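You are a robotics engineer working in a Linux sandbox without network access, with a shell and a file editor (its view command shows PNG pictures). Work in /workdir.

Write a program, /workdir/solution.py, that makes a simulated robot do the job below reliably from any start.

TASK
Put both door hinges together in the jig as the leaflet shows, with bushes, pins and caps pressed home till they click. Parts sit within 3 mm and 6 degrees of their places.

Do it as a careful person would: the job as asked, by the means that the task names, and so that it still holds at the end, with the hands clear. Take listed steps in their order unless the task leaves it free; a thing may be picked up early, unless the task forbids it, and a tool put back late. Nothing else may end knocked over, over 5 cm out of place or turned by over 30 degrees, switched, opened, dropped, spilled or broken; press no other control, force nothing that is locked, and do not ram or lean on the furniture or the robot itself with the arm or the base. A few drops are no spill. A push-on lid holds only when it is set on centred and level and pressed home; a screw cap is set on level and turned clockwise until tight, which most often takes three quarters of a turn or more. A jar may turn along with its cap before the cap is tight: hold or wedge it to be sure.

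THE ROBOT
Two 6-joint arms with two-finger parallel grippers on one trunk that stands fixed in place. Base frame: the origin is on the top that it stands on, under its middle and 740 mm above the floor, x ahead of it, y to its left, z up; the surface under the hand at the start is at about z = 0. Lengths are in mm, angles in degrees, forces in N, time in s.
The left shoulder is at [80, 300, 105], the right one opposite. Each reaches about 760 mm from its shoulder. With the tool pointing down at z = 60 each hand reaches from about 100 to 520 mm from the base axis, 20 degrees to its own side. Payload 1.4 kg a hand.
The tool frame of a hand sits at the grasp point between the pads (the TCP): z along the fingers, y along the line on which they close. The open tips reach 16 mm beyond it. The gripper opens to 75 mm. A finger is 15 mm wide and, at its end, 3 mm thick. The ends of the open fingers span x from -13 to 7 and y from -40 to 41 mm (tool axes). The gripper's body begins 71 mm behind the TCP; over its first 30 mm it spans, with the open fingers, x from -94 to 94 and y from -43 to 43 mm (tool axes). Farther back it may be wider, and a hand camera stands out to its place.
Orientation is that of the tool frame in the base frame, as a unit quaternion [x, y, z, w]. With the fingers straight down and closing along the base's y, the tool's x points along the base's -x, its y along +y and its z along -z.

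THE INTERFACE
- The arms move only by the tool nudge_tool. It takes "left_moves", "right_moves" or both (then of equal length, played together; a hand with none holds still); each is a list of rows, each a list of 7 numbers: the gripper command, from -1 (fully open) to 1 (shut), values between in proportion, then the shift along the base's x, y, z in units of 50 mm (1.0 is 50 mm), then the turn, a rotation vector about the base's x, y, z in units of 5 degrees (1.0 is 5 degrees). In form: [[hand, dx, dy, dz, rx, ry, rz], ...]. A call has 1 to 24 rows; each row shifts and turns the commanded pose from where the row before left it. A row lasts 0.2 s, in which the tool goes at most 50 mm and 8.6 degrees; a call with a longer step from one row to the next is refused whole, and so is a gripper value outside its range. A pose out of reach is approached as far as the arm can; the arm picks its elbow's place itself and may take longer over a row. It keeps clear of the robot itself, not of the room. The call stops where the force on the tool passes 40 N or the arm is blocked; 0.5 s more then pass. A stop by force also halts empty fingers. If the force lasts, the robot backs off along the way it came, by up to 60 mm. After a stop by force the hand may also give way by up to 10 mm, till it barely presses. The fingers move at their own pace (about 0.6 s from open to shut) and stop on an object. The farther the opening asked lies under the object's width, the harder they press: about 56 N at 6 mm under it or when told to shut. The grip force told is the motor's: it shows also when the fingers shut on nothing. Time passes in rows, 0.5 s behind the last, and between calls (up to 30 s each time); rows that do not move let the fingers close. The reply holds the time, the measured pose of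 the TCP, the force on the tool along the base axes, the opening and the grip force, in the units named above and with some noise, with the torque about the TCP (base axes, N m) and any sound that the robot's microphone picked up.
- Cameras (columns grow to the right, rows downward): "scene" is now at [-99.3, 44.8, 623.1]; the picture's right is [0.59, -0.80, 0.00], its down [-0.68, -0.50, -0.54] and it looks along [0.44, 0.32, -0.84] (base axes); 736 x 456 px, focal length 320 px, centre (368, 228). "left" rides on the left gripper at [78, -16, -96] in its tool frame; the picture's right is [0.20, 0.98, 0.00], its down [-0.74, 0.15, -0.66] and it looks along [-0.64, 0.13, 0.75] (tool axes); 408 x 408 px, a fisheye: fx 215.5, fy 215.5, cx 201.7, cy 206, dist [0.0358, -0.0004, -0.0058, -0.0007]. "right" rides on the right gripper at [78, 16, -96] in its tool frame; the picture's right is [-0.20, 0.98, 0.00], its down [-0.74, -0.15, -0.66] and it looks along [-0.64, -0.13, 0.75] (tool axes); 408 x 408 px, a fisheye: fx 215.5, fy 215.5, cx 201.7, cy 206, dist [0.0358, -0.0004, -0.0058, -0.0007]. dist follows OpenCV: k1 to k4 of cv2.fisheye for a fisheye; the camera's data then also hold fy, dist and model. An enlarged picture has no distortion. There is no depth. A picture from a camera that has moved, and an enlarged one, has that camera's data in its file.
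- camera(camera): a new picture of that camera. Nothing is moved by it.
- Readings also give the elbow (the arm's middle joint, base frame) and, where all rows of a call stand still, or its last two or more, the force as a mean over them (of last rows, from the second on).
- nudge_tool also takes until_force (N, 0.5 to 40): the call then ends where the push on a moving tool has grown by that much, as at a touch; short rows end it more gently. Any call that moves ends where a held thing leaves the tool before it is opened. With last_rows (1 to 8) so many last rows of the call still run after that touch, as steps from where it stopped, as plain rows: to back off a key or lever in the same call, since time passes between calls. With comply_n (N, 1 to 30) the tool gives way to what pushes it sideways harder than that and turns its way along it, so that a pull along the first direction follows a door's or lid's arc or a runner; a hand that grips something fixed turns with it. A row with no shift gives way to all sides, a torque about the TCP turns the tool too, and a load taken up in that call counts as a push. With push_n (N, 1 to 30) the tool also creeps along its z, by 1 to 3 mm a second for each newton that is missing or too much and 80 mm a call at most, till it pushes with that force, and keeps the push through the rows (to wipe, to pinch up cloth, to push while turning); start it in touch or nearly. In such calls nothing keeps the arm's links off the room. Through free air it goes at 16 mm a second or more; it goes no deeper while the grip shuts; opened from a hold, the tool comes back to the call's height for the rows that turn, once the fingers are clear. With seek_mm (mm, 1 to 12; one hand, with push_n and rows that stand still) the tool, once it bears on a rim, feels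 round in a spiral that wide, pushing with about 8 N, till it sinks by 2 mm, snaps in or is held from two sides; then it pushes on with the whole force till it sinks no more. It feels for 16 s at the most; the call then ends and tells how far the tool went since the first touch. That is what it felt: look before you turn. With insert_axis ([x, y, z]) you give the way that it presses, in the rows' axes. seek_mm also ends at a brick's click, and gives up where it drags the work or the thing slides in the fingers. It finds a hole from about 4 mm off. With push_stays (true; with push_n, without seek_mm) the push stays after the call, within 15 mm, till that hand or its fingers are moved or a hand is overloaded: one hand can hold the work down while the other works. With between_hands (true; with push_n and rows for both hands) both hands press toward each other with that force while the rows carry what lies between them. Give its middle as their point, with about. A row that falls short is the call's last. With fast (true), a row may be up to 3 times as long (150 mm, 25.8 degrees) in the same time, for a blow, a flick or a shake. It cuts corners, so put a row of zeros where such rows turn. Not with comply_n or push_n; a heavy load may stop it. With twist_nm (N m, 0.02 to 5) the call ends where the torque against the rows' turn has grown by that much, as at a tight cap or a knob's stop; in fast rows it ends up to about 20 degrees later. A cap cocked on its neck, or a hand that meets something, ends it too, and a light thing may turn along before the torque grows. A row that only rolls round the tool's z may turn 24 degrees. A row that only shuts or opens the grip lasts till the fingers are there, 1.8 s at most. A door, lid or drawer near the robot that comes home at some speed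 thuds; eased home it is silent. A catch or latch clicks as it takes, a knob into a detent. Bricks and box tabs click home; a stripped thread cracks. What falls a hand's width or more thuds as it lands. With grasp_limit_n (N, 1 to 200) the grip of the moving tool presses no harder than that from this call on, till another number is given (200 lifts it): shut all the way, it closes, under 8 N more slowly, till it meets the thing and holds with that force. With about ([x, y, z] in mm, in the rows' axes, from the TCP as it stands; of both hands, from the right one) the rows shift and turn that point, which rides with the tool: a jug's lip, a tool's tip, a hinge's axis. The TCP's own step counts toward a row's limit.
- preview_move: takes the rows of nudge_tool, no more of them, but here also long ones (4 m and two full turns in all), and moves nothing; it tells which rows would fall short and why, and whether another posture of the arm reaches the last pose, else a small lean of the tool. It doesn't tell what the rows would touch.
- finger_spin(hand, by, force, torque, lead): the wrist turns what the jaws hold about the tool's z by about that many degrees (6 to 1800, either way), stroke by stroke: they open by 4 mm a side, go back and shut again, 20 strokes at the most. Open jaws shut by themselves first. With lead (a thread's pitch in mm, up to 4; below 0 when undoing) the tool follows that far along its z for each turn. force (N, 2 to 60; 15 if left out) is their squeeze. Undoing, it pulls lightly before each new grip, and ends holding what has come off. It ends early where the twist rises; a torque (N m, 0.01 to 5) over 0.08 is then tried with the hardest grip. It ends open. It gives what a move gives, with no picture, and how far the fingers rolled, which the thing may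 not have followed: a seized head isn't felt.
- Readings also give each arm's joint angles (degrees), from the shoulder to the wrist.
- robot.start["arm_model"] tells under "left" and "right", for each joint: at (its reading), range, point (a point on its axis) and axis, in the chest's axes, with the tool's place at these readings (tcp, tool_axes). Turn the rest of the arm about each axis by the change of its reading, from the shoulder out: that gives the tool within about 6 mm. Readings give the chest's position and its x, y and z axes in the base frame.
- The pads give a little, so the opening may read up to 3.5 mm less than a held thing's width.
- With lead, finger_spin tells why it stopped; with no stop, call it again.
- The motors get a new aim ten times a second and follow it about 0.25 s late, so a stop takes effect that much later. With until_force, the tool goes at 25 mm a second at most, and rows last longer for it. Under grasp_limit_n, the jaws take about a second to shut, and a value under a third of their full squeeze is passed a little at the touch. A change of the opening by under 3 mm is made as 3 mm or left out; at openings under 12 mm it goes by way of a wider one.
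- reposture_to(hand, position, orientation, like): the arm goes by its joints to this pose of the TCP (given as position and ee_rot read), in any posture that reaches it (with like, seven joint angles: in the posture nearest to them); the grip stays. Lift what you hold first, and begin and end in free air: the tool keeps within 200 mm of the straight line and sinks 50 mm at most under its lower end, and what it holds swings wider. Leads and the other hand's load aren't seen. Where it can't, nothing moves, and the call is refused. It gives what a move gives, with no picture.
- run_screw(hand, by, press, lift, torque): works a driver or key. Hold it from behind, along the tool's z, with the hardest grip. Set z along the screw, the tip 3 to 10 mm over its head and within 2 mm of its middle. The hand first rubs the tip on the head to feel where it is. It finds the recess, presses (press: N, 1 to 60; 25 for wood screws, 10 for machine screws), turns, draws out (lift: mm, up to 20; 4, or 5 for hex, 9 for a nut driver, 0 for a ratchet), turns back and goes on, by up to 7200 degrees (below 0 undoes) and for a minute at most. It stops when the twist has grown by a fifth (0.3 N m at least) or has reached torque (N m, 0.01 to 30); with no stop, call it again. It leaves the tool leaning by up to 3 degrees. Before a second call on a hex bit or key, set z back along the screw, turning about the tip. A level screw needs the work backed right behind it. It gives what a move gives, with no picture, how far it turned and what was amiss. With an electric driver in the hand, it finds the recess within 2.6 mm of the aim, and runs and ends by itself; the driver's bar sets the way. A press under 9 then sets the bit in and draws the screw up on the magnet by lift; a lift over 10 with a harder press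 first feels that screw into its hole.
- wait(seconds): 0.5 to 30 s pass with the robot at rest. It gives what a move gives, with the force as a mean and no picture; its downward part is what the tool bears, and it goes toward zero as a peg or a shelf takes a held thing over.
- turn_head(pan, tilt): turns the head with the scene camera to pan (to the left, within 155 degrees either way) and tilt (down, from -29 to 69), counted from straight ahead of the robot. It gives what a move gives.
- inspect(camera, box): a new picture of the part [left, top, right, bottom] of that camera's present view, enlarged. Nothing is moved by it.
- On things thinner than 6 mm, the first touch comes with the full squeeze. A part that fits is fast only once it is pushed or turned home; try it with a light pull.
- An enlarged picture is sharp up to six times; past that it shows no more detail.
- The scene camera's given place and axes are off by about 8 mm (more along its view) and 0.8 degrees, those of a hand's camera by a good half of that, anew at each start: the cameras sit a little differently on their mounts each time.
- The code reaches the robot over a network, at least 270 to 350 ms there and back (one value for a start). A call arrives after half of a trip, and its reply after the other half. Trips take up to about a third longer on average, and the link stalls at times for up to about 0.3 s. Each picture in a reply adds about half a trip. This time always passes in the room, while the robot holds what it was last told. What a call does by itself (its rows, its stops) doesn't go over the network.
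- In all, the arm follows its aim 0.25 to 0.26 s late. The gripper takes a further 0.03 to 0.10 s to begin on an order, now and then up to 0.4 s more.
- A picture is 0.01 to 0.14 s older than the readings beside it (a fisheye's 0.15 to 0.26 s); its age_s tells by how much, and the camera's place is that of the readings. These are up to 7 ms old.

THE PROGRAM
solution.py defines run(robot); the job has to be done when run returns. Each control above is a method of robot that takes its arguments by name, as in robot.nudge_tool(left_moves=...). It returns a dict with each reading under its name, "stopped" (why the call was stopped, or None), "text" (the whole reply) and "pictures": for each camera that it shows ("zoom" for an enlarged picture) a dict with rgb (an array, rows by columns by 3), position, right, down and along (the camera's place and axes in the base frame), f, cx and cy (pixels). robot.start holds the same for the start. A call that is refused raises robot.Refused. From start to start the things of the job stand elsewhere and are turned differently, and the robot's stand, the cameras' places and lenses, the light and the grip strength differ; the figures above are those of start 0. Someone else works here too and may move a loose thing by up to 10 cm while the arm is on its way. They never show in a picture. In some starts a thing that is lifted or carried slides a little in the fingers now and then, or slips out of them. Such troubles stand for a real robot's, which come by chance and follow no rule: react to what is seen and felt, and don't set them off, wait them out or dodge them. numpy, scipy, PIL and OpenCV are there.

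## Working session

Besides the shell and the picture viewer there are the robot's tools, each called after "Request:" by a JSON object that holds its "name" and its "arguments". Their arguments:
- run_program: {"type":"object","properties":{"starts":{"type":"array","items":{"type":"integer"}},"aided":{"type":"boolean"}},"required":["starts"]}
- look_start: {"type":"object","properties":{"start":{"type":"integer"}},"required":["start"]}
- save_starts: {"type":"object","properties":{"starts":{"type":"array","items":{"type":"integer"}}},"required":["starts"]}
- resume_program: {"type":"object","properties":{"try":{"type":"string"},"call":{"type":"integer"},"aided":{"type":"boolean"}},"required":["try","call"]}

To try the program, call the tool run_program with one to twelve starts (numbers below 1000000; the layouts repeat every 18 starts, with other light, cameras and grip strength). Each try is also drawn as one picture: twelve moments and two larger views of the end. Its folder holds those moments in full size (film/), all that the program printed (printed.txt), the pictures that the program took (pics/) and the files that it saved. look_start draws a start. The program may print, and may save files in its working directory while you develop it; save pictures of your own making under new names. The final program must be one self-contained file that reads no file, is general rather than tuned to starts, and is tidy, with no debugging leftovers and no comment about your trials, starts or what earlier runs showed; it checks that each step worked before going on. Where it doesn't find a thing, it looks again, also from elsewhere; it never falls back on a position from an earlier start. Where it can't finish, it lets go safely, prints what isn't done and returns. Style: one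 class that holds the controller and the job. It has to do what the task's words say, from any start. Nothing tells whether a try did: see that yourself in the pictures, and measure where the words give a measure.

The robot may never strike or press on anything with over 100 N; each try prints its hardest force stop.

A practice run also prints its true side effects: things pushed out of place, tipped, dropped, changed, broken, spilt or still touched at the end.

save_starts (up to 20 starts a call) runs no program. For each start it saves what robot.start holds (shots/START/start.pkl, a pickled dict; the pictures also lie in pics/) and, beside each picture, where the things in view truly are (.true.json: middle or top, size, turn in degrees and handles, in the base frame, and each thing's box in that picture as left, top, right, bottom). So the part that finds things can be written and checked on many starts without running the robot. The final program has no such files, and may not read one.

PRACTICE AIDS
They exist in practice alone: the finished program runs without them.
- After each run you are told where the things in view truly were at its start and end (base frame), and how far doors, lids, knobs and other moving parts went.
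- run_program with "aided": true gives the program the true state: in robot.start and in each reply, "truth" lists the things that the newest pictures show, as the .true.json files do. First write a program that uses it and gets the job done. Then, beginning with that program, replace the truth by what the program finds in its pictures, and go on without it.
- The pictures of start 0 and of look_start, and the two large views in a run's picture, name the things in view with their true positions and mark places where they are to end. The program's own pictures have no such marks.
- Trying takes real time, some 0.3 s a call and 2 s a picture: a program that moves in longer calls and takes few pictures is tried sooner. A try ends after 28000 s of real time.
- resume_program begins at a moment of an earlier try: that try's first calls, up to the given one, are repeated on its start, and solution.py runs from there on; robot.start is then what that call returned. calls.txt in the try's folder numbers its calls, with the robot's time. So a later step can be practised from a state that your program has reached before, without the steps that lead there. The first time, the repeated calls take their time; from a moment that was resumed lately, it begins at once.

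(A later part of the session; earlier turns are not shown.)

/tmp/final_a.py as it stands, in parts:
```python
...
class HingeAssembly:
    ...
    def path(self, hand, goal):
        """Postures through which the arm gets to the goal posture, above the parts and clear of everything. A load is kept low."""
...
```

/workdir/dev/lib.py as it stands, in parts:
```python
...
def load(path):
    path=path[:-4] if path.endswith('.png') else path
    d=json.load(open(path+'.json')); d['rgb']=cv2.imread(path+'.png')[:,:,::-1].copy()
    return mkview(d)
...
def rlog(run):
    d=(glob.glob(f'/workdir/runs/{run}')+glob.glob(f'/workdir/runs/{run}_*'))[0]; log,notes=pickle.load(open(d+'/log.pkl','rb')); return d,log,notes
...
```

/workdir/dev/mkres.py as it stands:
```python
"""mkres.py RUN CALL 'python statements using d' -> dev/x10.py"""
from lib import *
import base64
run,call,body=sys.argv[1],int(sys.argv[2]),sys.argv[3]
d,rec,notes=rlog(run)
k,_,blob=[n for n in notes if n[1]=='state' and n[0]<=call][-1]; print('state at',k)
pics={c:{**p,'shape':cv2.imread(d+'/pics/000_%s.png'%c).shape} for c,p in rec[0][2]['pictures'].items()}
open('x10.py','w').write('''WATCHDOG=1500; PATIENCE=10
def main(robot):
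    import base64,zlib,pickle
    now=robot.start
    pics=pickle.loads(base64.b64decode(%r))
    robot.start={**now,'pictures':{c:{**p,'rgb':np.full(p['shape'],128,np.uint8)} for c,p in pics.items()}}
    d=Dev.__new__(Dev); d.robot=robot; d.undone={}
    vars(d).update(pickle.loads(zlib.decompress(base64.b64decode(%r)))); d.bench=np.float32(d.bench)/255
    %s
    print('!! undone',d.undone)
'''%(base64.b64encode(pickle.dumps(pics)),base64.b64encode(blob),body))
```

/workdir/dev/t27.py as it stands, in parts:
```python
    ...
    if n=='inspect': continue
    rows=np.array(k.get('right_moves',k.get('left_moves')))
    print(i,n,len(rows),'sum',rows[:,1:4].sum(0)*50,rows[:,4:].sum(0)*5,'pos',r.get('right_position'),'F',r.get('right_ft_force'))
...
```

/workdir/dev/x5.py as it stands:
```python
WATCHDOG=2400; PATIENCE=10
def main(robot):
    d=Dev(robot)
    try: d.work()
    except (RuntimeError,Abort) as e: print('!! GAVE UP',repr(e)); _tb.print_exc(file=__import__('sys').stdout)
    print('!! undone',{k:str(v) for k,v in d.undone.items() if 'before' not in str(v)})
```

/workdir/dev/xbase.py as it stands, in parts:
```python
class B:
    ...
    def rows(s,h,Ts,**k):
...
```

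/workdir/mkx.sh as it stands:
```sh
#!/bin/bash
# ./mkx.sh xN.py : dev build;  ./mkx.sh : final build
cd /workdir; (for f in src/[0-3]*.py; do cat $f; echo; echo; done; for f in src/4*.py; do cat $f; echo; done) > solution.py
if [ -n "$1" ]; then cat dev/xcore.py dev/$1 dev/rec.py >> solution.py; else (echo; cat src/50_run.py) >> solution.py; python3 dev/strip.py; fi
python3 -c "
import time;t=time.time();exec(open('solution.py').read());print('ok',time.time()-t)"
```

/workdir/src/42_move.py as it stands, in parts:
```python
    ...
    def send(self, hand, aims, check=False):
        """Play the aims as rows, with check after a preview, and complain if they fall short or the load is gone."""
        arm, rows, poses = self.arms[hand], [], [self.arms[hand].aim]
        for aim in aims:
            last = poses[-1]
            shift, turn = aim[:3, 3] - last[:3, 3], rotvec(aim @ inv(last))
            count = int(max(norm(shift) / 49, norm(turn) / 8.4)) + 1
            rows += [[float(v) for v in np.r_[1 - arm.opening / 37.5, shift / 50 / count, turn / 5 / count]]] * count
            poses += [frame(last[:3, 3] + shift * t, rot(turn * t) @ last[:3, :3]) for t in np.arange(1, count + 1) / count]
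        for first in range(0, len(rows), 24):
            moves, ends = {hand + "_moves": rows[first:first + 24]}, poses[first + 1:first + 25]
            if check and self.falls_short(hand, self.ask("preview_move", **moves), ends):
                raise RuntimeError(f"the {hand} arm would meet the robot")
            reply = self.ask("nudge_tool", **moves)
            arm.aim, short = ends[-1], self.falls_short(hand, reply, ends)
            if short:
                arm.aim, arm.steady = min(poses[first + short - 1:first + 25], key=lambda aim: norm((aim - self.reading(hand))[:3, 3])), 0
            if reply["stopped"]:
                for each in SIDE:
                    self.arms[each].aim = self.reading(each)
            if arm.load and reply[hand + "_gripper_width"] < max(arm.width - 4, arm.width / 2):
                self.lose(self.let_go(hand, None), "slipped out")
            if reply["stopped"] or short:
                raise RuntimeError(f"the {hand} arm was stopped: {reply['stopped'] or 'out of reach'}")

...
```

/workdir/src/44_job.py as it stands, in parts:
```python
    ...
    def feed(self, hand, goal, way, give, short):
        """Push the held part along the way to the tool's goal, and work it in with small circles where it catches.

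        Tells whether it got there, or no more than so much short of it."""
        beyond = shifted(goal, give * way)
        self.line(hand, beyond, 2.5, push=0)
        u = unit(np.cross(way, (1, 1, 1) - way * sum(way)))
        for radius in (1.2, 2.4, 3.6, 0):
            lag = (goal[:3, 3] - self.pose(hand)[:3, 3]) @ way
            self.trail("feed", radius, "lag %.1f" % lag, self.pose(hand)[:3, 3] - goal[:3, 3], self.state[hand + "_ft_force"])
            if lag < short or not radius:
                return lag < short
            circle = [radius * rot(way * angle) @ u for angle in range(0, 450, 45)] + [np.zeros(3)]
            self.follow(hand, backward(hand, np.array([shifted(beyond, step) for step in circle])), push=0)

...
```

```bash
cd /workdir && cut -c1-160 runs/047_start82/log.txt | head -40; cd dev; cat t21.py
```

```text
#1 back away [  4.14 -19.69  22.09]
#3 back away [ 1.58 -1.73  3.24]
   #6 see fork 1    found 0.80 n 312 holes 0.74 surprise  5.0 [-0.67 -0.48  0.36  0.4   0.08  0.23]
#6 deliver fork 1
   #11 see jig       found 0.87 n 222 holes 0.33 surprise  6.0 [ 0.36 -0.64 -1.02 -0.06 -0.23  0.38]
   #11 see body 1    found 0.68 n 138 holes 0.64 surprise 19.6 [ 0.61  0.39 -0.55  0.14  0.16 -0.85]
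   #11 see fork 1    found 0.82 n 311 holes 0.62 surprise  2.0 [-0.07 -0.26  0.17 -0.13 -0.   -0.04]
#11 off seat [  0.62 -32.94  49.38] 0.6356508724443523 in hand [-13.82  24.21  62.68  -0.23   0.07  29.84]
#12 settle [ 0.81 -1.45 -1.27]
#13 settle [ 0.13 -1.38 -0.08]
#14 settle [-0.32 -1.23 -0.63]
#15 settle [-0.06 -0.62 -0.36]
   #16 see jig       found 0.85 n 201 holes 0.33 surprise 12.2 [ 1.37 -0.14 -1.16  0.03 -0.59 -0.04]
   #16 see body 1    found 0.73 n 100 holes 0.57 surprise 17.1 [ 0.68  0.73 -0.68 -0.03  0.24 -0.55]
   #16 see fork 1    found 0.81 n 313 holes 0.68 surprise  0.7 [-0.07 -0.13  0.11 -0.07 -0.02 -0.  ]
#16 off seat [ -0.72 -32.43   8.97] 0.3234934280708239 in hand [-13.75  24.18  62.66  -0.2    0.09  29.84]
#17 feed 1.2 lag 0.4 [0.66 0.03 0.43] [0.5, -0.5, 4.7]
#18 feed 1.2 lag 1.6 [-1.16 -1.05  0.96] [-2.3, -1.3, -1.6]
#19 feed 1.2 lag -0.3 [ 0.92 -0.5   0.63] [-1.3, -0.9, -2.7]
   #20 see jig       found 0.82 n 241 holes 0.33 surprise  1.3 [ 0.53 -0.7  -0.05 -0.09 -0.08  0.07]
   #20 see body 1    found 0.75 n 111 holes 0.59 surprise 11.6 [ 0.99  0.79 -1.33 -0.03  0.23 -0.37]
   #20 see fork 1    found 0.79 n 250 holes 0.48 surprise  4.4 [ 0.13  0.12  0.1   0.16 -0.01 -0.2 ]
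#20 off seat [0.63 0.65 0.54] 0.2931478702523308 in hand [-13.89  24.2   62.57  -0.27  -0.01  29.9 ]
   #24 see jig       found 0.85 n 345 holes 0.33 surprise  1.7 [ 0.15 -0.02 -0.11  0.03 -0.11  0.17]
   #24 see body 1    found 0.79 n 155 holes 0.67 surprise  3.1 [ 0.69  0.54 -1.34 -0.02  0.11 -0.08]
   #24 see fork 1    found 0.76 n 295 holes 0.44 surprise  3.5 [ 0.8   0.87  0.21  0.07 -0.24  0.07]
#24 rests fork 1 True [0.86 0.85 0.03] 0.15479120706888352
#24 DONE fork 1
!! undone {}
"""all replies in which the arm leant on something, or would meet the body"""
from lib import *
import re,os
def nearest(h,q,o):
    frames, balls = chain(h, q), arm_balls(h, o); P=place_balls(frames,balls)
    D=np.array([rod_distance(P,a,b)-r-balls[:,4] for a,b,r in MAST]); m,k=np.unravel_index(D.argmin(),D.shape); return 'mast%d ball %s at %s gap %.0f'%(m,balls[k].astype(int).tolist(),P[k].astype(int),D.min())
for d in sorted(glob.glob('/workdir/runs/0*_start*')):
    run=os.path.basename(d)
    if not os.path.exists(d+'/log.pkl') or run[:3]<'020': continue
    log=pickle.load(open(d+'/log.pkl','rb'))[0]; last=-9; n=0
    for i,(name,k,r) in enumerate(log):
        m=re.search(r'the (left|right) ([\w ]+?) leant on [^|\n]*',r.get('text',''))
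        if m and 'left_position' in r:
            if i-last>6 and n<3:
                h=m[1]; T=frame(r[h+'_position'],Rotation.from_quat(r[h+'_ee_rot']).as_matrix()); q=backward(h,T); o=r[h+'_gripper_width']
                print(run,i,m[0][4:].replace('leant on something, ',''),q.astype(int),'own %.0f'%own_room(h,q,o),nearest(h,q,o)); n+=1
            last=i
```

```bash
cd /workdir/dev && python3 t21.py 2>&1 | grep -E "^0(3[4-9]|4)" | cut -c1-170 | head -40; cd ..; ./mkx.sh x5.py
```

```text
041_start82 303 right forearm up to 7 N [121 -10  32  62   0 114] own 6 mast0 ball [4, 1, 0, 78, 24] at [-102  -38  260] gap 6
041_start82 341 right forearm up to 6 N [121 -10  34  60   0 114] own 6 mast0 ball [4, 1, 0, 78, 24] at [-98 -40 250] gap 6
047_start82 0 right forearm up to 5 N [121  -9  31  67   0 114] own 5 mast0 ball [4, 1, 0, 78, 24] at [-98 -39 255] gap 5
ok 0.5853543281555176
```

Request:
{"name": "run_program", "arguments": {"starts": [86,87,88,89,90,91,92,93,94,95,96,100]}}

```text
start 86: the program ran to its end; ended at 590 s after 396 calls; force stops 0; side effects: none; picture: runs/048_start86/film.png
truly, at the start (base frame, mm): body leaf middle [80.0, 92.0, 22.0], turned 61.0 degrees; forked door leaf middle [312.0, 94.0, 33.0], turned 97.0 degrees; stop roller middle [229.0, 596.0, 28.0], turned -96.0 degrees; body leaf middle [107.0, -38.0, 22.0], turned 105.0 degrees; forked door leaf middle [359.0, 0.0, 33.0], turned 79.0 degrees; stop roller middle [150.0, 604.0, 28.0], turned -96.0 degrees; hinge bush middle [234.0, 646.0, 36.0], turned -96.0 degrees; hinge pin middle [239.0, 696.0, 32.0], turned -96.0 degrees; roller cap middle [224.0, 547.0, 29.0], turned -96.0 degrees; hinge bush middle [155.0, 654.0, 36.0], turned -96.0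 degrees; hinge pin middle [160.0, 704.0, 32.0], turned -96.0 degrees; roller cap middle [145.0, 554.0, 29.0], turned -96.0 degrees; hinge parts board middle [192.0, 625.0, 15.0], turned 84.0 degrees
truly, at the end (base frame, mm): body leaf middle [190.0, 240.0, 40.0], turned 90.0 degrees; forked door leaf middle [228.0, 240.0, 45.0], turned 90.0 degrees; stop roller middle [238.0, 240.0, 62.0], turned -166.0 degrees; body leaf middle [190.0, 360.0, 40.0], turned 90.0 degrees; forked door leaf middle [228.0, 360.0, 45.0], turned 91.0 degrees; stop roller middle [238.0, 360.0, 62.0], turned -118.0 degrees; hinge pin middle [210.0, 240.0, 40.0], turned -162.0 degrees; roller cap middle [238.0, 240.0, 75.0], turned -150.0 degrees; hinge pin middle [210.0, 360.0, 40.0], turned -123.0 degrees; roller cap middle [238.0, 360.0, 75.0], turned -131.0 degrees; work gloves middle [-149.0, 762.0, 13.0], turned 82.0 degrees; hinge parts board middle [192.0, 625.0, 15.0], turned 84.0 degrees; leaflet middle [-138.0, 329.0, 133.0], turned 86.0 degrees
!! undone {'body 0': "it isn't seen in its place at the end"}
real 558 s, cpu 80 s, 397 calls

start 87: the program ran to its end; ended at 689 s after 450 calls; force stops 0; side effects: none; picture: runs/048_start87/film.png
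truly, at the start (base frame, mm): body leaf middle [271.0, 48.0, 22.0], turned -122.0 degrees; forked door leaf middle [102.0, 42.0, 33.0], turned -101.0 degrees; stop roller middle [190.0, -426.0, 28.0], turned 108.0 degrees; body leaf middle [191.0, 194.0, 22.0], turned -91.0 degrees; forked door leaf middle [102.0, 131.0, 33.0], turned -95.0 degrees; stop roller middle [266.0, -400.0, 28.0], turned 108.0 degrees; hinge bush middle [206.0, -473.0, 36.0], turned 108.0 degrees; hinge pin middle [221.0, -520.0, 32.0], turned 108.0 degrees; roller cap middle [174.0, -378.0, 29.0], turned 108.0 degrees; hinge bush middle [282.0, -448.0, 36.0], turned 108.0 degrees; hinge pin middle [297.0, -495.0, 32.0], turned 108.0 degrees; roller cap middle [250.0, -353.0, 29.0], turned 108.0 degrees; hinge parts board middle [236.0, -437.0, 15.0], turned -72.0 degrees; work gloves middle [549.0, -612.0, 13.0], turned -98.0 degrees
truly, at the end (base frame, mm): body leaf middle [210.0, -90.0, 40.0], turned -90.0 degrees; forked door leaf middle [172.0, -210.0, 45.0], turned -90.0 degrees; stop roller middle [162.0, -90.0, 62.0], turned -156.0 degrees; body leaf middle [210.0, -210.0, 40.0], turned -90.0 degrees; forked door leaf middle [172.0, -90.0, 45.0], turned -90.0 degrees; stop roller middle [162.0, -210.0, 62.0], turned 154.0 degrees; hinge pin middle [190.0, -210.0, 40.0], turned -176.0 degrees; roller cap middle [162.0, -210.0, 75.0], turned -169.0 degrees; hinge pin middle [190.0, -90.0, 40.0], turned -165.0 degrees; roller cap middle [162.0, -90.0, 75.0], turned -149.0 degrees
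!! undone {}
real 595 s, cpu 86 s, 451 calls

start 88: the program ran to its end; ended at 592 s after 397 calls; force stops 0; side effects: none; picture: runs/048_start88/film.png
truly, at the start (base frame, mm): body leaf middle [81.0, 117.0, 22.0], turned 74.0 degrees; forked door leaf middle [344.0, 120.0, 33.0], turned 57.0 degrees; stop roller middle [244.0, 564.0, 28.0], turned -94.0 degrees; body leaf middle [179.0, -57.0, 22.0], turned 92.0 degrees; forked door leaf middle [366.0, -8.0, 33.0], turned 133.0 degrees; stop roller middle [165.0, 570.0, 28.0], turned -94.0 degrees; hinge bush middle [248.0, 614.0, 36.0], turned -94.0 degrees; hinge pin middle [252.0, 664.0, 32.0], turned -94.0 degrees; roller cap middle [241.0, 514.0, 29.0], turned -94.0 degrees; hinge bush middle [168.0, 620.0, 36.0], turned -94.0 degrees; hinge pin middle [172.0, 670.0, 32.0], turned -94.0 degrees; roller cap middle [161.0, 520.0, 29.0], turned -94.0 degrees; hinge parts board middle [206.0, 592.0, 15.0], turned 86.0 degrees
truly, at the end (base frame, mm): body leaf middle [190.0, 240.0, 40.0], turned 90.0 degrees; forked door leaf middle [228.0, 240.0, 45.0], turned 89.0 degrees; stop roller middle [238.0, 360.0, 62.0], turned -110.0 degrees; body leaf middle [190.0, 360.0, 40.0], turned 90.0 degrees; forked door leaf middle [228.0, 360.0, 45.0], turned 91.0 degrees; stop roller middle [238.0, 240.0, 62.0], turned -160.0 degrees; hinge bush middle [210.0, 240.0, 36.0], turned -159.0 degrees; hinge pin middle [210.0, 360.0, 40.0], turned -111.0 degrees; roller cap middle [238.0, 360.0, 75.0], turned -119.0 degrees; hinge pin middle [210.0, 240.0, 40.0], turned -172.0 degrees; roller cap middle [238.0, 240.0, 75.0], turned 179.0 degrees; work gloves middle [-149.0, 762.0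, 13.0], turned 82.0 degrees; hinge parts board middle [207.0, 592.0, 15.0], turned 86.0 degrees; leaflet middle [-141.0, 327.0, 133.0], turned 87.0 degrees
!! undone {}
real 560 s, cpu 81 s, 398 calls

start 89: the program ran to its end; ended at 799 s after 530 calls; force stops 0; side effects: none; picture: runs/048_start89/film.png
truly, at the start (base frame, mm): body leaf middle [117.0, -56.0, 22.0], turned -41.0 degrees; forked door leaf middle [2.0, -174.0, 33.0], turned -22.0 degrees; stop roller middle [408.0, -436.0, 28.0], turned 131.0 degrees; body leaf middle [155.0, 124.0, 22.0], turned -50.0 degrees; forked door leaf middle [-71.0, -70.0, 33.0], turned -46.0 degrees; stop roller middle [468.0, -383.0, 28.0], turned 131.0 degrees; hinge bush middle [441.0, -473.0, 36.0], turned 131.0 degrees; hinge pin middle [473.0, -511.0, 32.0], turned 131.0 degrees; roller cap middle [375.0, -398.0, 29.0], turned 131.0 degrees; hinge bush middle [501.0, -421.0, 36.0], turned 131.0 degrees; hinge pin middle [534.0, -458.0, 32.0], turned 131.0 degrees; roller cap middle [435.0, -345.0, 29.0], turned 131.0 degrees; leaflet middle [514.0, 8.0, 133.0], turned -42.0 degrees; hinge parts board middle [454.0, -428.0, 15.0], turned -49.0 degrees
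truly, at the end (base frame, mm): body leaf middle [297.0, -212.0, 40.0], turned -45.0 degrees; forked door leaf middle [185.0, -154.0, 45.0], turned -45.0 degrees; stop roller middle [178.0, -161.0, 62.0], turned 175.0 degrees; body leaf middle [212.0, -128.0, 40.0], turned -45.0 degrees; forked door leaf middle [270.0, -239.0, 45.0], turned -45.0 degrees; stop roller middle [263.0, -246.0, 62.0], turned 92.0 degrees; hinge pin middle [283.0, -226.0, 40.0], turned -174.0 degrees; roller cap middle [263.0, -246.0, 75.0], turned 154.0 degrees; hinge pin middle [198.0, -141.0, 40.0], turned -176.0 degrees; roller cap middle [178.0, -161.0, 75.0], turned 165.0 degrees; hinge parts board middle [454.0, -428.0, 15.0], turned -49.0 degrees
!! undone {}
real 720 s, cpu 124 s, 531 calls

start 90: the program ran to its end; ended at 598 s after 419 calls; force stops 0; side effects: none; picture: runs/048_start90/film.png
truly, at the start (base frame, mm): body leaf middle [82.0, 121.0, 22.0], turned 122.0 degrees; forked door leaf middle [346.0, 115.0, 33.0], turned 62.0 degrees; stop roller middle [347.0, 545.0, 28.0], turned -89.0 degrees; body leaf middle [136.0, -45.0, 22.0], turned 84.0 degrees; forked door leaf middle [344.0, -7.0, 33.0], turned 61.0 degrees; stop roller middle [267.0, 543.0, 28.0], turned -89.0 degrees; hinge bush middle [346.0, 595.0, 36.0], turned -89.0 degrees; hinge pin middle [345.0, 645.0, 32.0], turned -89.0 degrees; roller cap middle [349.0, 495.0, 29.0], turned -89.0 degrees; hinge bush middle [266.0, 593.0, 36.0], turned -89.0 degrees; hinge pin middle [265.0, 643.0, 32.0], turned -89.0 degrees; roller cap middle [269.0, 493.0, 29.0], turned -89.0 degrees; hinge parts board middle [307.0, 569.0, 15.0], turned 91.0 degrees
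truly, at the end (base frame, mm): body leaf middle [190.0, 240.0, 40.0], turned 90.0 degrees; forked door leaf middle [228.0, 240.0, 45.0], turned 90.0 degrees; stop roller middle [238.0, 240.0, 62.0], turned -44.0 degrees; body leaf middle [190.0, 360.0, 40.0], turned 90.0 degrees; forked door leaf middle [228.0, 360.0, 45.0], turned 90.0 degrees; stop roller middle [238.0, 360.0, 62.0], turned -101.0 degrees; hinge bush middle [210.0, 240.0, 36.0], turned -143.0 degrees; hinge pin middle [210.0, 240.0, 40.0], turned -131.0 degrees; roller cap middle [238.0, 360.0, 75.0], turned -81.0 degrees; hinge bush middle [210.0, 360.0, 36.0], turned 174.0 degrees; hinge pin middle [210.0, 360.0, 40.0], turned -102.0 degrees; roller cap middle [238.0, 240.0, 75.0], turned -130.0 degrees; work gloves middle [-149.0, 762.0, 13.0], turned 82.0 degrees; hinge parts board middle [307.0, 569.0, 15.0], turned 91.0 degrees; leaflet middle [-143.0, 291.0, 133.0], turned 87.0 degrees
!! undone {}
real 546 s, cpu 78 s, 420 calls

start 91: the program ran to its end; ended at 731 s after 459 calls; force stops 0; side effects: none; picture: runs/048_start91/film.png
truly, at the start (base frame, mm): body leaf middle [286.0, 191.0, 22.0], turned -93.0 degrees; forked door leaf middle [26.0, 162.0, 33.0], turned -68.0 degrees; stop roller middle [210.0, -361.0, 28.0], turned 120.0 degrees; body leaf middle [289.0, 295.0, 22.0], turned -125.0 degrees; forked door leaf middle [152.0, 156.0, 33.0], turned -55.0 degrees; stop roller middle [279.0, -320.0, 28.0], turned 120.0 degrees; hinge bush middle [235.0, -404.0, 36.0], turned 120.0 degrees; hinge pin middle [260.0, -447.0, 32.0], turned 120.0 degrees; roller cap middle [185.0, -317.0, 29.0], turned 120.0 degrees; hinge bush middle [304.0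, -364.0, 36.0], turned 120.0 degrees; hinge pin middle [329.0, -407.0, 32.0], turned 120.0 degrees; roller cap middle [254.0, -277.0, 29.0], turned 120.0 degrees; hinge parts board middle [257.0, -362.0, 15.0], turned -60.0 degrees; leaflet middle [510.0, -56.0, 133.0], turned -95.0 degrees; work gloves middle [549.0, -512.0, 13.0], turned -98.0 degrees
truly, at the end (base frame, mm): body leaf middle [210.0, 10.0, 40.0], turned -90.0 degrees; forked door leaf middle [172.0, 10.0, 45.0], turned -90.0 degrees; stop roller middle [162.0, -110.0, 62.0], turned -145.0 degrees; body leaf middle [210.0, -110.0, 40.0], turned -90.0 degrees; forked door leaf middle [172.0, -110.0, 45.0], turned -90.0 degrees; stop roller middle [162.0, 10.0, 62.0], turned 128.0 degrees; hinge pin middle [190.0, -110.0, 40.0], turned -161.0 degrees; roller cap middle [162.0, -110.0, 75.0], turned -130.0 degrees; hinge pin middle [190.0, 10.0, 40.0], turned -143.0 degrees; roller cap middle [162.0, 10.0, 75.0], turned -30.0 degrees; scrap tray middle [220.0, 980.0, 15.0], turned -93.0 degrees
!! undone {}
real 628 s, cpu 94 s, 460 calls

start 92: the program ran to its end; ended at 698 s after 458 calls; force stops 0; side effects: none; picture: runs/048_start92/film.png
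truly, at the start (base frame, mm): body leaf middle [148.0, 76.0, 22.0], turned 85.0 degrees; forked door leaf middle [396.0, 112.0, 33.0], turned 108.0 degrees; stop roller middle [164.0, 547.0, 28.0], turned -125.0 degrees; body leaf middle [170.0, -59.0, 22.0], turned 73.0 degrees; forked door leaf middle [348.0, 30.0, 33.0], turned 90.0 degrees; stop roller middle [98.0, 593.0, 28.0], turned -125.0 degrees; hinge bush middle [193.0, 588.0, 36.0], turned -125.0 degrees; hinge pin middle [221.0, 629.0, 32.0], turned -125.0 degrees; roller cap middle [135.0, 506.0, 29.0], turned -125.0 degrees; hinge bush middle [127.0, 634.0, 36.0], turned -125.0 degrees; hinge pin middle [156.0, 675.0, 32.0], turned -125.0 degrees; roller cap middle [70.0, 552.0, 29.0], turned -125.0 degrees; hinge parts board middle [145.0, 591.0, 15.0], turned 55.0 degrees
truly, at the end (base frame, mm): body leaf middle [190.0, 360.0, 40.0], turned 90.0 degrees; forked door leaf middle [228.0, 360.0, 45.0], turned 90.0 degrees; stop roller middle [238.0, 360.0, 62.0], turned -161.0 degrees; body leaf middle [190.0, 240.0, 40.0], turned 90.0 degrees; forked door leaf middle [228.0, 240.0, 45.0], turned 90.0 degrees; stop roller middle [238.0, 240.0, 62.0], turned 159.0 degrees; hinge pin middle [210.0, 240.0, 40.0], turned 170.0 degrees; roller cap middle [238.0, 360.0, 75.0], turned -180.0 degrees; hinge pin middle [210.0, 360.0, 40.0], turned 149.0 degrees; roller cap middle [238.0, 240.0, 75.0], turned 148.0 degrees; hinge parts board middle [146.0, 591.0, 15.0], turned 55.0 degrees; leaflet middle [-133.0, 357.0, 133.0], turned 82.0 degrees
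!! undone {}
real 685 s, cpu 124 s, 459 calls

start 93: the program ran to its end; ended at 804 s after 530 calls; force stops 0; side effects: none; picture: runs/048_start93/film.png
truly, at the start (base frame, mm): body leaf middle [130.0, 27.0, 22.0], turned -47.0 degrees; forked door leaf middle [-114.0, -151.0, 33.0], turned -73.0 degrees; stop roller middle [289.0, -498.0, 28.0], turned 145.0 degrees; body leaf middle [44.0, 134.0, 22.0], turned -87.0 degrees; forked door leaf middle [-181.0, -50.0, 33.0], turned -23.0 degrees; stop roller middle [335.0, -432.0, 28.0], turned 145.0 degrees; hinge bush middle [330.0, -527.0, 36.0], turned 145.0 degrees; hinge pin middle [372.0, -555.0, 32.0], turned 145.0 degrees; roller cap middle [248.0, -470.0, 29.0], turned 145.0 degrees; hinge bush middle [376.0, -461.0, 36.0], turned 145.0 degrees; hinge pin middle [417.0, -489.0, 32.0], turned 145.0 degrees; roller cap middle [294.0, -404.0, 29.0], turned 145.0 degrees; hinge parts board middle [333.0, -479.0, 15.0], turned -35.0 degrees; leaflet middle [341.0, 90.0, 133.0], turned -37.0 degrees
truly, at the end (base frame, mm): body leaf middle [226.0, -213.0, 40.0], turned -46.0 degrees; forked door leaf middle [115.0, -154.0, 45.0], turned -45.0 degrees; stop roller middle [192.0, -246.0, 62.0], turned -104.0 degrees; body leaf middle [141.0, -128.0, 40.0], turned -45.0 degrees; forked door leaf middle [199.0, -239.0, 45.0], turned -45.0 degrees; stop roller middle [108.0, -161.0, 62.0], turned -144.0 degrees; hinge pin middle [127.0, -142.0, 40.0], turned -123.0 degrees; roller cap middle [192.0, -246.0, 75.0], turned -164.0 degrees; hinge pin middle [212.0, -226.0, 40.0], turned 178.0 degrees; roller cap middle [107.0, -161.0, 76.0], turned -125.0 degrees; hinge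 parts board middle [333.0, -479.0, 15.0], turned -35.0 degrees
!! undone {}
real 705 s, cpu 114 s, 531 calls

start 94: the program ran to its end; ended at 755 s after 463 calls; force stops 0; side effects: none; picture: runs/048_start94/film.png
truly, at the start (base frame, mm): body leaf middle [302.0, -5.0, 22.0], turned -63.0 degrees; forked door leaf middle [104.0, 77.0, 33.0], turned -81.0 degrees; stop roller middle [147.0, -484.0, 28.0], turned 121.0 degrees; body leaf middle [299.0, 133.0, 22.0], turned -130.0 degrees; forked door leaf middle [147.0, 194.0, 33.0], turned -63.0 degrees; stop roller middle [216.0, -443.0, 28.0], turned 121.0 degrees; hinge bush middle [173.0, -527.0, 36.0], turned 121.0 degrees; hinge pin middle [199.0, -570.0, 32.0], turned 121.0 degrees; roller cap middle [122.0, -441.0, 29.0], turned 121.0 degrees; hinge bush middle [242.0, -486.0, 36.0], turned 121.0 degrees; hinge pin middle [267.0, -529.0, 32.0], turned 121.0 degrees; leaflet middle [532.0, -132.0, 133.0], turned -99.0 degrees; hinge parts board middle [194.0, -485.0, 15.0], turned -59.0 degrees; work gloves middle [549.0, -612.0, 13.0], turned -98.0 degrees
truly, at the end (base frame, mm): body leaf middle [209.0, -90.0, 40.0], turned -90.0 degrees; forked door leaf middle [171.0, -90.0, 45.0], turned -90.0 degrees; stop roller middle [162.0, -90.0, 62.0], turned -118.0 degrees; body leaf middle [210.0, -210.0, 40.0], turned -90.0 degrees; forked door leaf middle [172.0, -210.0, 45.0], turned -90.0 degrees; stop roller middle [163.0, -211.0, 62.0], turned -167.0 degrees; hinge pin middle [190.0, -210.0, 40.0], turned -169.0 degrees; roller cap middle [161.0, -90.0, 75.0], turned -90.0 degrees; hinge pin middle [189.0, -90.0, 40.0], turned -160.0 degrees; roller cap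 middle [162.0, -210.0, 76.0], turned -149.0 degrees; scrap tray middle [220.0, 880.0, 15.0], turned -93.0 degrees
!! undone {}
real 735 s, cpu 138 s, 464 calls

start 95: the program ran to its end; ended at 600 s after 401 calls; force stops 0; side effects: none; picture: runs/048_start95/film.png
truly, at the start (base frame, mm): body leaf middle [185.0, 85.0, 22.0], turned 106.0 degrees; forked door leaf middle [381.0, 83.0, 33.0], turned 100.0 degrees; stop roller middle [167.0, 550.0, 28.0], turned -93.0 degrees; body leaf middle [155.0, -18.0, 22.0], turned 95.0 degrees; forked door leaf middle [328.0, -17.0, 33.0], turned 96.0 degrees; stop roller middle [87.0, 554.0, 28.0], turned -93.0 degrees; hinge bush middle [169.0, 600.0, 36.0], turned -93.0 degrees; hinge pin middle [171.0, 650.0, 32.0], turned -93.0 degrees; roller cap middle [164.0, 500.0, 29.0], turned -93.0 degrees; hinge bush middle [89.0, 604.0, 36.0], turned -93.0 degrees; hinge pin middle [91.0, 654.0, 32.0], turned -93.0 degrees; roller cap middle [84.0, 504.0, 29.0], turned -93.0 degrees; hinge parts board middle [128.0, 577.0, 15.0], turned 87.0 degrees
truly, at the end (base frame, mm): body leaf middle [190.0, 240.0, 40.0], turned 90.0 degrees; forked door leaf middle [228.0, 360.0, 45.0], turned 90.0 degrees; stop roller middle [238.0, 360.0, 62.0], turned -131.0 degrees; body leaf middle [190.0, 360.0, 40.0], turned 90.0 degrees; forked door leaf middle [228.0, 240.0, 45.0], turned 90.0 degrees; stop roller middle [238.0, 240.0, 62.0], turned 180.0 degrees; hinge pin middle [210.0, 360.0, 40.0], turned -132.0 degrees; roller cap middle [238.0, 240.0, 75.0], turned -171.0 degrees; hinge pin middle [210.0, 240.0, 40.0], turned 180.0 degrees; roller cap middle [238.0, 360.0, 75.0], turned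 179.0 degrees; work gloves middle [-149.0, 762.0, 13.0], turned 82.0 degrees; hinge parts board middle [129.0, 577.0, 15.0], turned 88.0 degrees; leaflet middle [-139.0, 298.0, 133.0], turned 95.0 degrees
!! undone {}
real 563 s, cpu 81 s, 402 calls

start 96: the program ran to its end; ended at 582 s after 395 calls; force stops 0; side effects: none; picture: runs/048_start96/film.png
truly, at the start (base frame, mm): body leaf middle [185.0, 45.0, 22.0], turned -61.0 degrees; forked door leaf middle [78.0, -74.0, 33.0], turned -53.0 degrees; stop roller middle [335.0, -469.0, 28.0], turned 108.0 degrees; body leaf middle [35.0, 133.0, 22.0], turned -17.0 degrees; forked door leaf middle [-84.0, -122.0, 33.0], turned -75.0 degrees; stop roller middle [411.0, -445.0, 28.0], turned 108.0 degrees; hinge bush middle [350.0, -517.0, 36.0], turned 108.0 degrees; hinge pin middle [365.0, -564.0, 32.0], turned 108.0 degrees; roller cap middle [320.0, -421.0, 29.0], turned 108.0 degrees; hinge bush middle [426.0, -492.0, 36.0], turned 108.0 degrees; hinge pin middle [441.0, -540.0, 32.0], turned 108.0 degrees; roller cap middle [396.0, -397.0, 29.0], turned 108.0 degrees; hinge parts board middle [380.0, -481.0, 15.0], turned -72.0 degrees; leaflet middle [523.0, -7.0, 133.0], turned -39.0 degrees
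truly, at the end (base frame, mm): body leaf middle [212.0, -127.0, 40.0], turned -45.0 degrees; forked door leaf middle [185.0, -154.0, 45.0], turned -45.0 degrees; stop roller middle [263.0, -246.0, 62.0], turned 164.0 degrees; body leaf middle [296.0, -212.0, 40.0], turned -45.0 degrees; forked door leaf middle [270.0, -239.0, 45.0], turned -45.0 degrees; stop roller middle [179.0, -161.0, 62.0], turned 73.0 degrees; hinge pin middle [283.0, -226.0, 40.0], turned 172.0 degrees; roller cap middle [178.0, -161.0, 75.0], turned 163.0 degrees; hinge pin middle [198.0, -141.0, 40.0], turned 162.0 degrees; roller cap middle [263.0, -246.0, 75.0], turned 134.0 degrees; hinge parts board middle [380.0, -481.0, 15.0], turned -72.0 degrees; leaflet middle [523.0, -7.0, 133.0], turned -39.0 degrees
!! undone {}
real 578 s, cpu 84 s, 396 calls

start 100: the program ran to its end; ended at 1013 s after 611 calls; force stops 0; side effects: none; picture: runs/048_start100/film.png
truly, at the start (base frame, mm): body leaf middle [114.0, 33.0, 22.0], turned -6.0 degrees; forked door leaf middle [-84.0, -102.0, 33.0], turned -20.0 degrees; stop roller middle [316.0, -465.0, 28.0], turned 160.0 degrees; body leaf middle [70.0, 140.0, 22.0], turned -48.0 degrees; forked door leaf middle [-146.0, 10.0, 33.0], turned -67.0 degrees; stop roller middle [343.0, -390.0, 28.0], turned 160.0 degrees; hinge bush middle [363.0, -482.0, 36.0], turned 160.0 degrees; hinge pin middle [410.0, -499.0, 32.0], turned 160.0 degrees; roller cap middle [269.0, -448.0, 29.0], turned 160.0 degrees; hinge bush middle [390.0, -407.0, 36.0], turned 160.0 degrees; hinge pin middle [437.0, -424.0, 32.0], turned 160.0 degrees; roller cap middle [296.0, -373.0, 29.0], turned 160.0 degrees; hinge parts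 board middle [353.0, -436.0, 15.0], turned -20.0 degrees; leaflet middle [420.0, 4.0, 133.0], turned -47.0 degrees
truly, at the end (base frame, mm): body leaf middle [226.0, -212.0, 40.0], turned -45.0 degrees; forked door leaf middle [199.0, -239.0, 45.0], turned -44.0 degrees; stop roller middle [192.0, -246.0, 62.0], turned -85.0 degrees; body leaf middle [141.0, -128.0, 40.0], turned -45.0 degrees; forked door leaf middle [114.0, -154.0, 45.0], turned -45.0 degrees; stop roller middle [107.0, -161.0, 62.0], turned -116.0 degrees; hinge pin middle [212.0, -226.0, 40.0], turned -156.0 degrees; roller cap middle [192.0, -246.0, 75.0], turned -155.0 degrees; hinge bush middle [212.0, -226.0, 36.0], turned -133.0 degrees; hinge pin middle [127.0, -142.0, 40.0], turned -137.0 degrees; roller cap middle [107.0, -161.0, 76.0], turned -125.0 degrees; hinge parts board middle [353.0, -436.0, 15.0], turned -20.0 degrees
!! undone {}
real 910 s, cpu 211 s, 612 calls
```

```bash
cd /workdir && grep -B2 "review" runs/048_start86/log.txt | grep -v "^--" | cut -c1-150 | head -24; for s in 93 94 100; do echo == $s; awk '/pick cap 0/{f=1} f' runs/048_start$s/log.txt | grep -E "press|DONE|rests|feed|!!|review cap" | cut -c1-150 | head -24; done
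```

```text
   #389 see body 0    found 0.68 n 104 holes 0.33 surprise 132.5 [ 1.16 -0.06  1.54  0.35  0.39 -0.68]
   #389 see body 0    found 0.72 n 104 holes 0.27 surprise  4.0 [ 1.26 -0.7   2.42 -0.53  0.23 -0.71]
#389 review body 0 True [ 1.47 -4.11 -7.32] 4.575224630479393
   #389 see fork 0    found 0.69 n 185 holes 0.52 surprise 83.5 [-0.77  0.59 -1.25  0.12 -1.09  0.11]
   #389 see fork 0    found 0.77 n 165 holes 0.50 surprise  1.7 [-1.66  1.09 -1.15  0.63 -0.27  0.61]
#389 review fork 0 True [ 0.58  0.09 -0.22] 0.4369976757161796
   #389 see roller 0  found 0.76 n  57 holes 0.33 surprise  8.1 [-0.58  2.33  2.33 -0.18  0.51  0.05]
#389 review roller 0 True [-0.06 -0.02  0.08] 0.4139369997394862
   #389 see cap 0     found 0.82 n  48 holes 0.33 surprise  2.0 [ 0.79 -1.47 -1.01  0.03 -0.02  0.01]
#389 review cap 0 True [ 0.17 -0.36  0.12] 0.22450235260152046
   #393 see jig       found 0.79 n 231 holes 0.33 surprise 10.3 [ 1.48 -0.55  0.2  -0.42 -0.43  0.02]
   #393 see body 1    found 0.70 n 162 holes 0.63 surprise  3.9 [ 0.31  0.07 -0.71 -0.16  0.08 -0.06]
#393 review body 1 True [-0.27  0.42 -0.14] 0.47379405477922587
   #393 see fork 1    found 0.84 n 158 holes 0.71 surprise  1.6 [ 0.13  0.12  0.02 -0.01 -0.03  0.08]
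#393 review fork 1 True [ 0.14  0.4  -0.25] 0.3965571990022982
   #393 see roller 1  found 0.90 n  55 holes 0.33 surprise  2.1 [-0.72  0.56  0.94 -0.17 -0.15  0.  ]
#393 review roller 1 True [ 0.06 -0.17  0.04] 0.43855837305593715
   #393 see cap 1     found 0.90 n  48 holes 0.33 surprise  5.8 [ 2.05 -0.8  -1.38 -0.09 -0.04  0.01]
#393 review cap 1 True [ 0.45 -0.2   0.23] 0.5224606186036265
== 93
#445 !! cap 0 the cap 0 isn't where it was
#485 feed 1.2 lag -2.4 [-0.55 -0.29 -2.36] [0.1, 0.5, 1.2]
#489 rests cap 0 True [0.26 0.99 0.05] 0.24326760864450392
#489 DONE cap 0 748.8
#506 feed 1.2 lag -1.4 [-0.21 -0.31 -1.36] [0.7, -0.6, 0.5]
#510 rests cap 1 True [ 0.04 -0.12  2.37] 0.9651950410609118
#515 press 10 [ 0.1  -0.38  3.6 ] [-0.7, 0.3, 9.8] None
#516 press 17 [ 0.6  -0.43  2.89] [1.5, -0.5, 15.1] snap
#519 rests cap 1 True [0.35 0.05 0.01] 0.19871199880287566
#519 DONE cap 1 788.4
#523 review cap 0 True [0.36 1.25 0.14] 0.6262878455760825
#527 review cap 1 True [0.18 0.24 0.17] 0.10921643100410937
!! undone {}
== 94
#416 feed 1.2 lag -2.9 [ 0.38  0.15 -2.87] [0.2, -0.4, 1.1]
#420 rests cap 0 True [0.24 0.15 2.3 ] 0.7291366812393473
#425 press 10 [0.07 1.04 2.87] [-1.1, 1.4, 11.3] snap
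#428 rests cap 0 True [-0.4   0.5   0.03] 0.328933241707005
#428 DONE cap 0 701.0
#446 feed 1.2 lag -2.3 [-0.3  -0.15 -2.34] [1.1, 1.8, 3.7]
#450 rests cap 1 True [-0.03  1.05  0.05] 0.21735835557208735
#450 DONE cap 1 734.3
#454 review cap 0 True [-0.39  0.52  0.06] 0.2405203890794737
#458 review cap 1 True [0.14 1.14 0.3 ] 0.18478189429081943
!! undone {}
== 100
#566 feed 1.2 lag -3.2 [-0.13  0.28 -3.18] [-1.2, -0.3, 2.3]
#570 rests cap 0 True [0.02 0.71 0.04] 0.1920491262299715
#570 DONE cap 0 954.5
#587 feed 1.2 lag -2.6 [-0.01 -0.52 -2.62] [0.5, 0.1, 1.0]
#591 rests cap 1 True [-0.11 -0.03  2.17] 0.7212006755646078
#596 press 10 [0.67 0.1  2.31] [-0.5, -0.3, 9.4] None
#597 press 17 [ 0.99 -0.24  1.65] [-0.6, 0.0, 12.8] snap
#600 rests cap 1 True [0.31 0.11 0.01] 0.31620729399139386
#600 DONE cap 1 995.1
#604 review cap 0 True [-0.16  0.94  0.16] 0.2967605021808256
#608 review cap 1 True [0.34 0.2  0.04] 0.3629572946525651
!! undone {}
```

```bash
cd /workdir && for d in runs/048_*; do echo "$d $(grep -c '!! ' $d/log.txt) $(grep '!! ' $d/log.txt | grep -v undone | cut -c1-70 | tr '\n' ';' | cut -c1-330)"; done; cd dev; python3 t21.py 2>&1 | grep -E "^048" | cut -c1-170 | head; ls ../runs/048_start93
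```

```text
runs/048_start100 11 #97 !! unseen bush 0;#163 !! fork 1 the right arm would meet the robot;#186 !! fork 1 the fork 1 isn't where it was;#206 !! fork 1 the right arm finds no path;#208 !! fork 1 the right arm finds no path;#210 !! fork 1 the right arm finds no path;#212 !! fork 1 the right arm finds no path;#235 !! fork 1 the fork 1 slipped out;#372
runs/048_start86 2 #276 !! roller 0 the roller 0 isn't where it was;
runs/048_start87 1 
runs/048_start88 1 
runs/048_start89 2 #74 !! body 1 the body 1 slipped out;
runs/048_start90 1 
runs/048_start91 2 #241 !! unseen body 1 0;
runs/048_start92 2 #42 !! body 0 the body 0 slipped out;
runs/048_start93 2 #445 !! cap 0 the cap 0 isn't where it was;
runs/048_start94 3 #62 !! body 1 the body 1 slipped out;#224 !! fork 1 the fork 1 slipped out;
runs/048_start95 1 
runs/048_start96 1 
calls.txt
film
film.png
log.pkl
log.txt
pics
printed.txt
solution.py
```

```bash
cd /workdir/dev && cat > t28.py <<'E'
from lib import *
import re
for run,a,b in (('048_start93',482,490),('048_start94',443,451),('048_start100',563,571)):
    d,rec,notes=rlog(run); print(run)
    for i in range(a,b):
        n,k,r=rec[i]
        if n!='nudge_tool': continue
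        h='right' if 'right_moves' in k else 'left'; rows=np.array(k[h+'_moves'])
        print(' ',i,len(rows),(rows[:,1:4].sum(0)*50).round(1),r[h+'_position'],r[h+'_ft_force'],r[h+'_gripper_width'],r.get('heard'),re.findall(r'heard[^\n]*',r['text']))
# all sounds
from collections import Counter
c=Counter()
for d in sorted(glob.glob('/workdir/runs/04[018]_start*')):
    log=pickle.load(open(d+'/log.pkl','rb'))[0]
    c.update(str(r.get('heard')) for _,_,r in log)
    s=[(i,str(r.get('heard'))) for i,(_,_,r) in enumerate(log) if r.get('heard')]
    txt=open(d+'/log.txt').read(); done=[(int(a),b) for a,b in re.findall(r'#(\d+) (?:DONE|FAILED) (\w+ \d)',txt)]
    pr={int(a) for a in re.findall(r'#(\d+) press',txt)}
    print(os.path.basename(d),' '.join('%s:%s%s'%(next((n for k,n in done if k>=i),'?').replace(' ',''),w,'' if i in pr else '*') for i,w in s))
print(c)
E
sed -i '2a import os' t28.py; python3 t28.py | cut -c1-210 | head -70
```

```text
048_start93
  482 3 [  4.5   3.3 -14.7] [105.2, -155.2, 97.2] [-0.3, -0.4, 1.5] 14.9 None []
  483 1 [2.2 4.  5.1] [105.6, -155.0, 97.2] [0.2, 0.3, -0.1] 14.9 None []
  485 4 [ -3.   -3.2 -12.8] [105.1, -154.9, 88.3] [0.1, 0.5, 1.2] 14.9 None []
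  486 1 [-0.7  0.2  2.1] [105.0, -155.0, 88.3] [0.8, 0.5, 1.3] 14.9 None []
  487 1 [0. 0. 0.] [104.9, -155.0, 88.3] [0.0, 0.5, -0.2] 22.9 snap ['heard: snap']
  488 3 [-0.1  0.1 27.4] [104.3, -156.8, 112.3] [0.8, -0.5, -0.2] 22.9 None []
048_start94
  443 1 [3.8 2.5 4.7] [160.6, -212.1, 95.6] [-1.5, -1.7, -2.4] 14.8 None []
  444 1 [0.6 1.9 2.7] [161.8, -211.7, 97.9] [-1.0, 0.4, -1.2] 14.8 None []
  446 5 [ -4.8  -3.  -16.1] [161.0, -212.1, 87.6] [1.1, 1.8, 3.7] 14.8 None []
  447 1 [1.  0.5 3.4] [161.0, -212.2, 87.8] [-0.5, 1.0, 1.2] 14.8 None []
  448 1 [0. 0. 0.] [161.0, -212.2, 87.8] [-0.8, 0.3, 0.1] 22.7 snap ['heard: snap']
  449 3 [ 0.4  0.2 27.2] [160.3, -212.8, 112.9] [-0.5, -0.6, -0.9] 22.7 None []
048_start100
  564 1 [ 0.1  1.3 -4.7] [95.4, -146.6, 97.0] [0.0, -0.3, 1.2] 14.9 None []
  566 4 [ -0.8  -2.7 -12.1] [95.7, -147.1, 86.6] [-1.2, -0.3, 2.3] 14.9 None []
  567 1 [0.1 1.1 2.7] [95.8, -147.1, 86.7] [-0.6, 0.9, 2.0] 14.9 None []
  568 1 [0. 0. 0.] [95.8, -147.2, 86.7] [0.5, 1.0, 1.3] 22.9 snap ['heard: snap']
  569 3 [ 0.1 -0.2 27.4] [95.7, -148.6, 111.0] [-0.4, 0.1, -1.3] 22.9 None []
040_start57 bush0:snap bush1:snap pin0:snap pin1:snap cap0:snap cap1:snap*
040_start61 bush0:snap bush1:snap pin0:snap pin1:snap cap1:snap
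041_start72 bush0:snap bush1:snap pin0:snap pin1:snap cap0:snap cap1:snap
041_start73 bush0:snap bush1:snap pin0:snap pin1:snap cap0:snap cap1:snap
041_start74 bush0:snap bush1:snap pin0:snap pin1:snap cap0:snap cap1:snap
041_start75 bush0:snap bush1:snap pin0:snap pin1:snap cap0:snap cap1:snap
041_start76 bush0:snap bush1:snap pin0:snap pin1:snap cap0:snap cap1:snap
041_start77 bush0:snap bush1:snap pin0:snap pin1:snap cap0:snap cap1:snap
041_start78 bush0:snap bush1:snap pin0:snap pin1:snap cap0:snap cap1:snap
041_start79 bush0:snap bush1:snap pin0:snap pin1:snap cap0:snap cap1:snap
041_start81 bush0:snap bush1:snap pin0:snap pin1:snap cap0:snap cap1:snap
041_start82 bush0:snap bush1:snap
041_start83 bush0:snap bush1:snap pin0:snap pin1:snap cap0:snap cap1:snap
041_start85 bush0:snap bush1:snap pin0:snap pin1:snap cap0:snap cap1:snap
048_start100 bush0:snap bush1:snap pin0:snap pin1:snap cap0:snap* cap1:snap
048_start86 bush0:snap bush1:snap pin0:snap pin1:snap cap0:snap cap1:snap
048_start87 bush0:snap bush1:snap pin0:snap pin1:snap cap0:snap cap1:snap
048_start88 bush0:snap bush1:snap pin0:snap pin1:snap cap0:snap cap1:snap
048_start89 bush0:snap bush1:snap pin0:snap pin1:snap cap0:snap cap1:snap
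048_start90 bush0:snap bush1:snap pin0:snap pin1:snap cap0:snap cap1:snap
048_start91 bush0:snap bush1:snap pin0:snap pin1:snap cap0:snap cap1:snap
048_start92 bush0:snap bush1:snap pin0:snap pin1:snap cap0:snap cap1:snap
048_start93 bush0:snap bush1:snap pin0:snap pin1:snap cap0:snap* cap1:snap
048_start94 bush0:snap bush1:snap pin0:snap pin1:snap cap0:snap cap1:snap*
048_start95 bush0:snap bush1:snap pin0:snap pin1:snap cap0:snap cap1:snap
048_start96 bush0:snap bush1:snap pin0:snap pin1:snap cap0:snap cap1:snap
Counter({'None': 11549, 'snap': 151})
```

```bash
cd /workdir/dev && python3 mkres.py 048_start93 489 "d.nodes['cap 0'].clicks=d.clicks; d.press('cap 0')" && cd .. && ./mkx.sh x10.py
```

```text
state at 489
ok 0.643132209777832
```

Request:
{"name": "resume_program", "arguments": {"try": "048_start93", "call": 489}}

```text
start 93: the program ran to its end; ended at 769 s after 16 calls; force stops 0; side effects: none; picture: runs/049_start93/film.png
truly, at the start (base frame, mm): body leaf middle [130.0, 27.0, 22.0], turned -47.0 degrees; forked door leaf middle [-114.0, -151.0, 33.0], turned -73.0 degrees; stop roller middle [289.0, -498.0, 28.0], turned 145.0 degrees; body leaf middle [44.0, 134.0, 22.0], turned -87.0 degrees; forked door leaf middle [-181.0, -50.0, 33.0], turned -23.0 degrees; stop roller middle [335.0, -432.0, 28.0], turned 145.0 degrees; hinge bush middle [330.0, -527.0, 36.0], turned 145.0 degrees; hinge pin middle [372.0, -555.0, 32.0], turned 145.0 degrees; roller cap middle [248.0, -470.0, 29.0], turned 145.0 degrees; hinge bush middle [376.0, -461.0, 36.0], turned 145.0 degrees; hinge pin middle [417.0, -489.0, 32.0], turned 145.0 degrees; roller cap middle [294.0, -404.0, 29.0], turned 145.0 degrees; hinge parts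 board middle [333.0, -479.0, 15.0], turned -35.0 degrees; leaflet middle [341.0, 90.0, 133.0], turned -37.0 degrees
truly, at the end (base frame, mm): body leaf middle [226.0, -213.0, 40.0], turned -46.0 degrees; forked door leaf middle [115.0, -154.0, 45.0], turned -45.0 degrees; stop roller middle [192.0, -246.0, 62.0], turned -104.0 degrees; body leaf middle [141.0, -128.0, 40.0], turned -45.0 degrees; forked door leaf middle [199.0, -239.0, 45.0], turned -45.0 degrees; stop roller middle [108.0, -161.0, 62.0], turned -144.0 degrees; hinge pin middle [127.0, -142.0, 40.0], turned -123.0 degrees; roller cap middle [248.0, -470.0, 29.0], turned 145.0 degrees; hinge pin middle [212.0, -226.0, 40.0], turned 178.0 degrees; roller cap middle [107.0, -161.0, 76.0], turned -125.0 degrees; leaflet middle [341.0, 90.0, 133.0], turned -37.0 degrees; hinge parts board middle [333.0, -479.0, 15.0], turned -35.0 degrees
!! undone {}
real 13 s, cpu 2 s, 17 calls
```

```bash
cd /workdir && cut -c1-160 runs/049_start93/log.txt | head -40
```

```text
#3 settle [-0.49 -0.74  1.4 ]
#4 settle [-0.78 -0.53  1.41]
#5 settle [-0.95 -0.59  1.41]
#6 settle [-0.95 -0.58  1.33]
#8 press 10 [-0.33 -0.08  4.45] [0.3, 1.2, 15.7] None
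#9 press 17 [ 0.08 -0.2   4.15] [0.0, 0.4, 21.9] None
#10 press 24 [-0.23 -1.13  2.28] [-0.9, 0.6, 26.3] None
#11 press 28 [-0.61 -1.61  1.5 ] [0.6, -0.4, 29.2] None
#12 press 32 [-0.78 -1.58  1.32] [-0.9, 0.1, 31.8] None
#13 press 36 [-0.59 -1.69  1.2 ] [-0.7, 1.0, 36.4] None
   #16 see jig       found 0.90 n 130 holes 0.33 surprise  3.9 [ 0.27  1.29  0.67  0.28 -0.07  0.21]
   #16 see fork 0    found 0.83 n  85 holes 0.33 surprise  0.3 [ 0.02  0.16 -0.23 -0.04 -0.02  0.02]
   #16 see cap 0     found 0.72 n  64 holes 0.33 surprise  2.2 [-0.15 -2.04  3.99  1.05 -0.08 -0.  ]
#16 rests cap 0 True [0.25 0.92 0.37] 1.2639542459861584
!! undone {}
```

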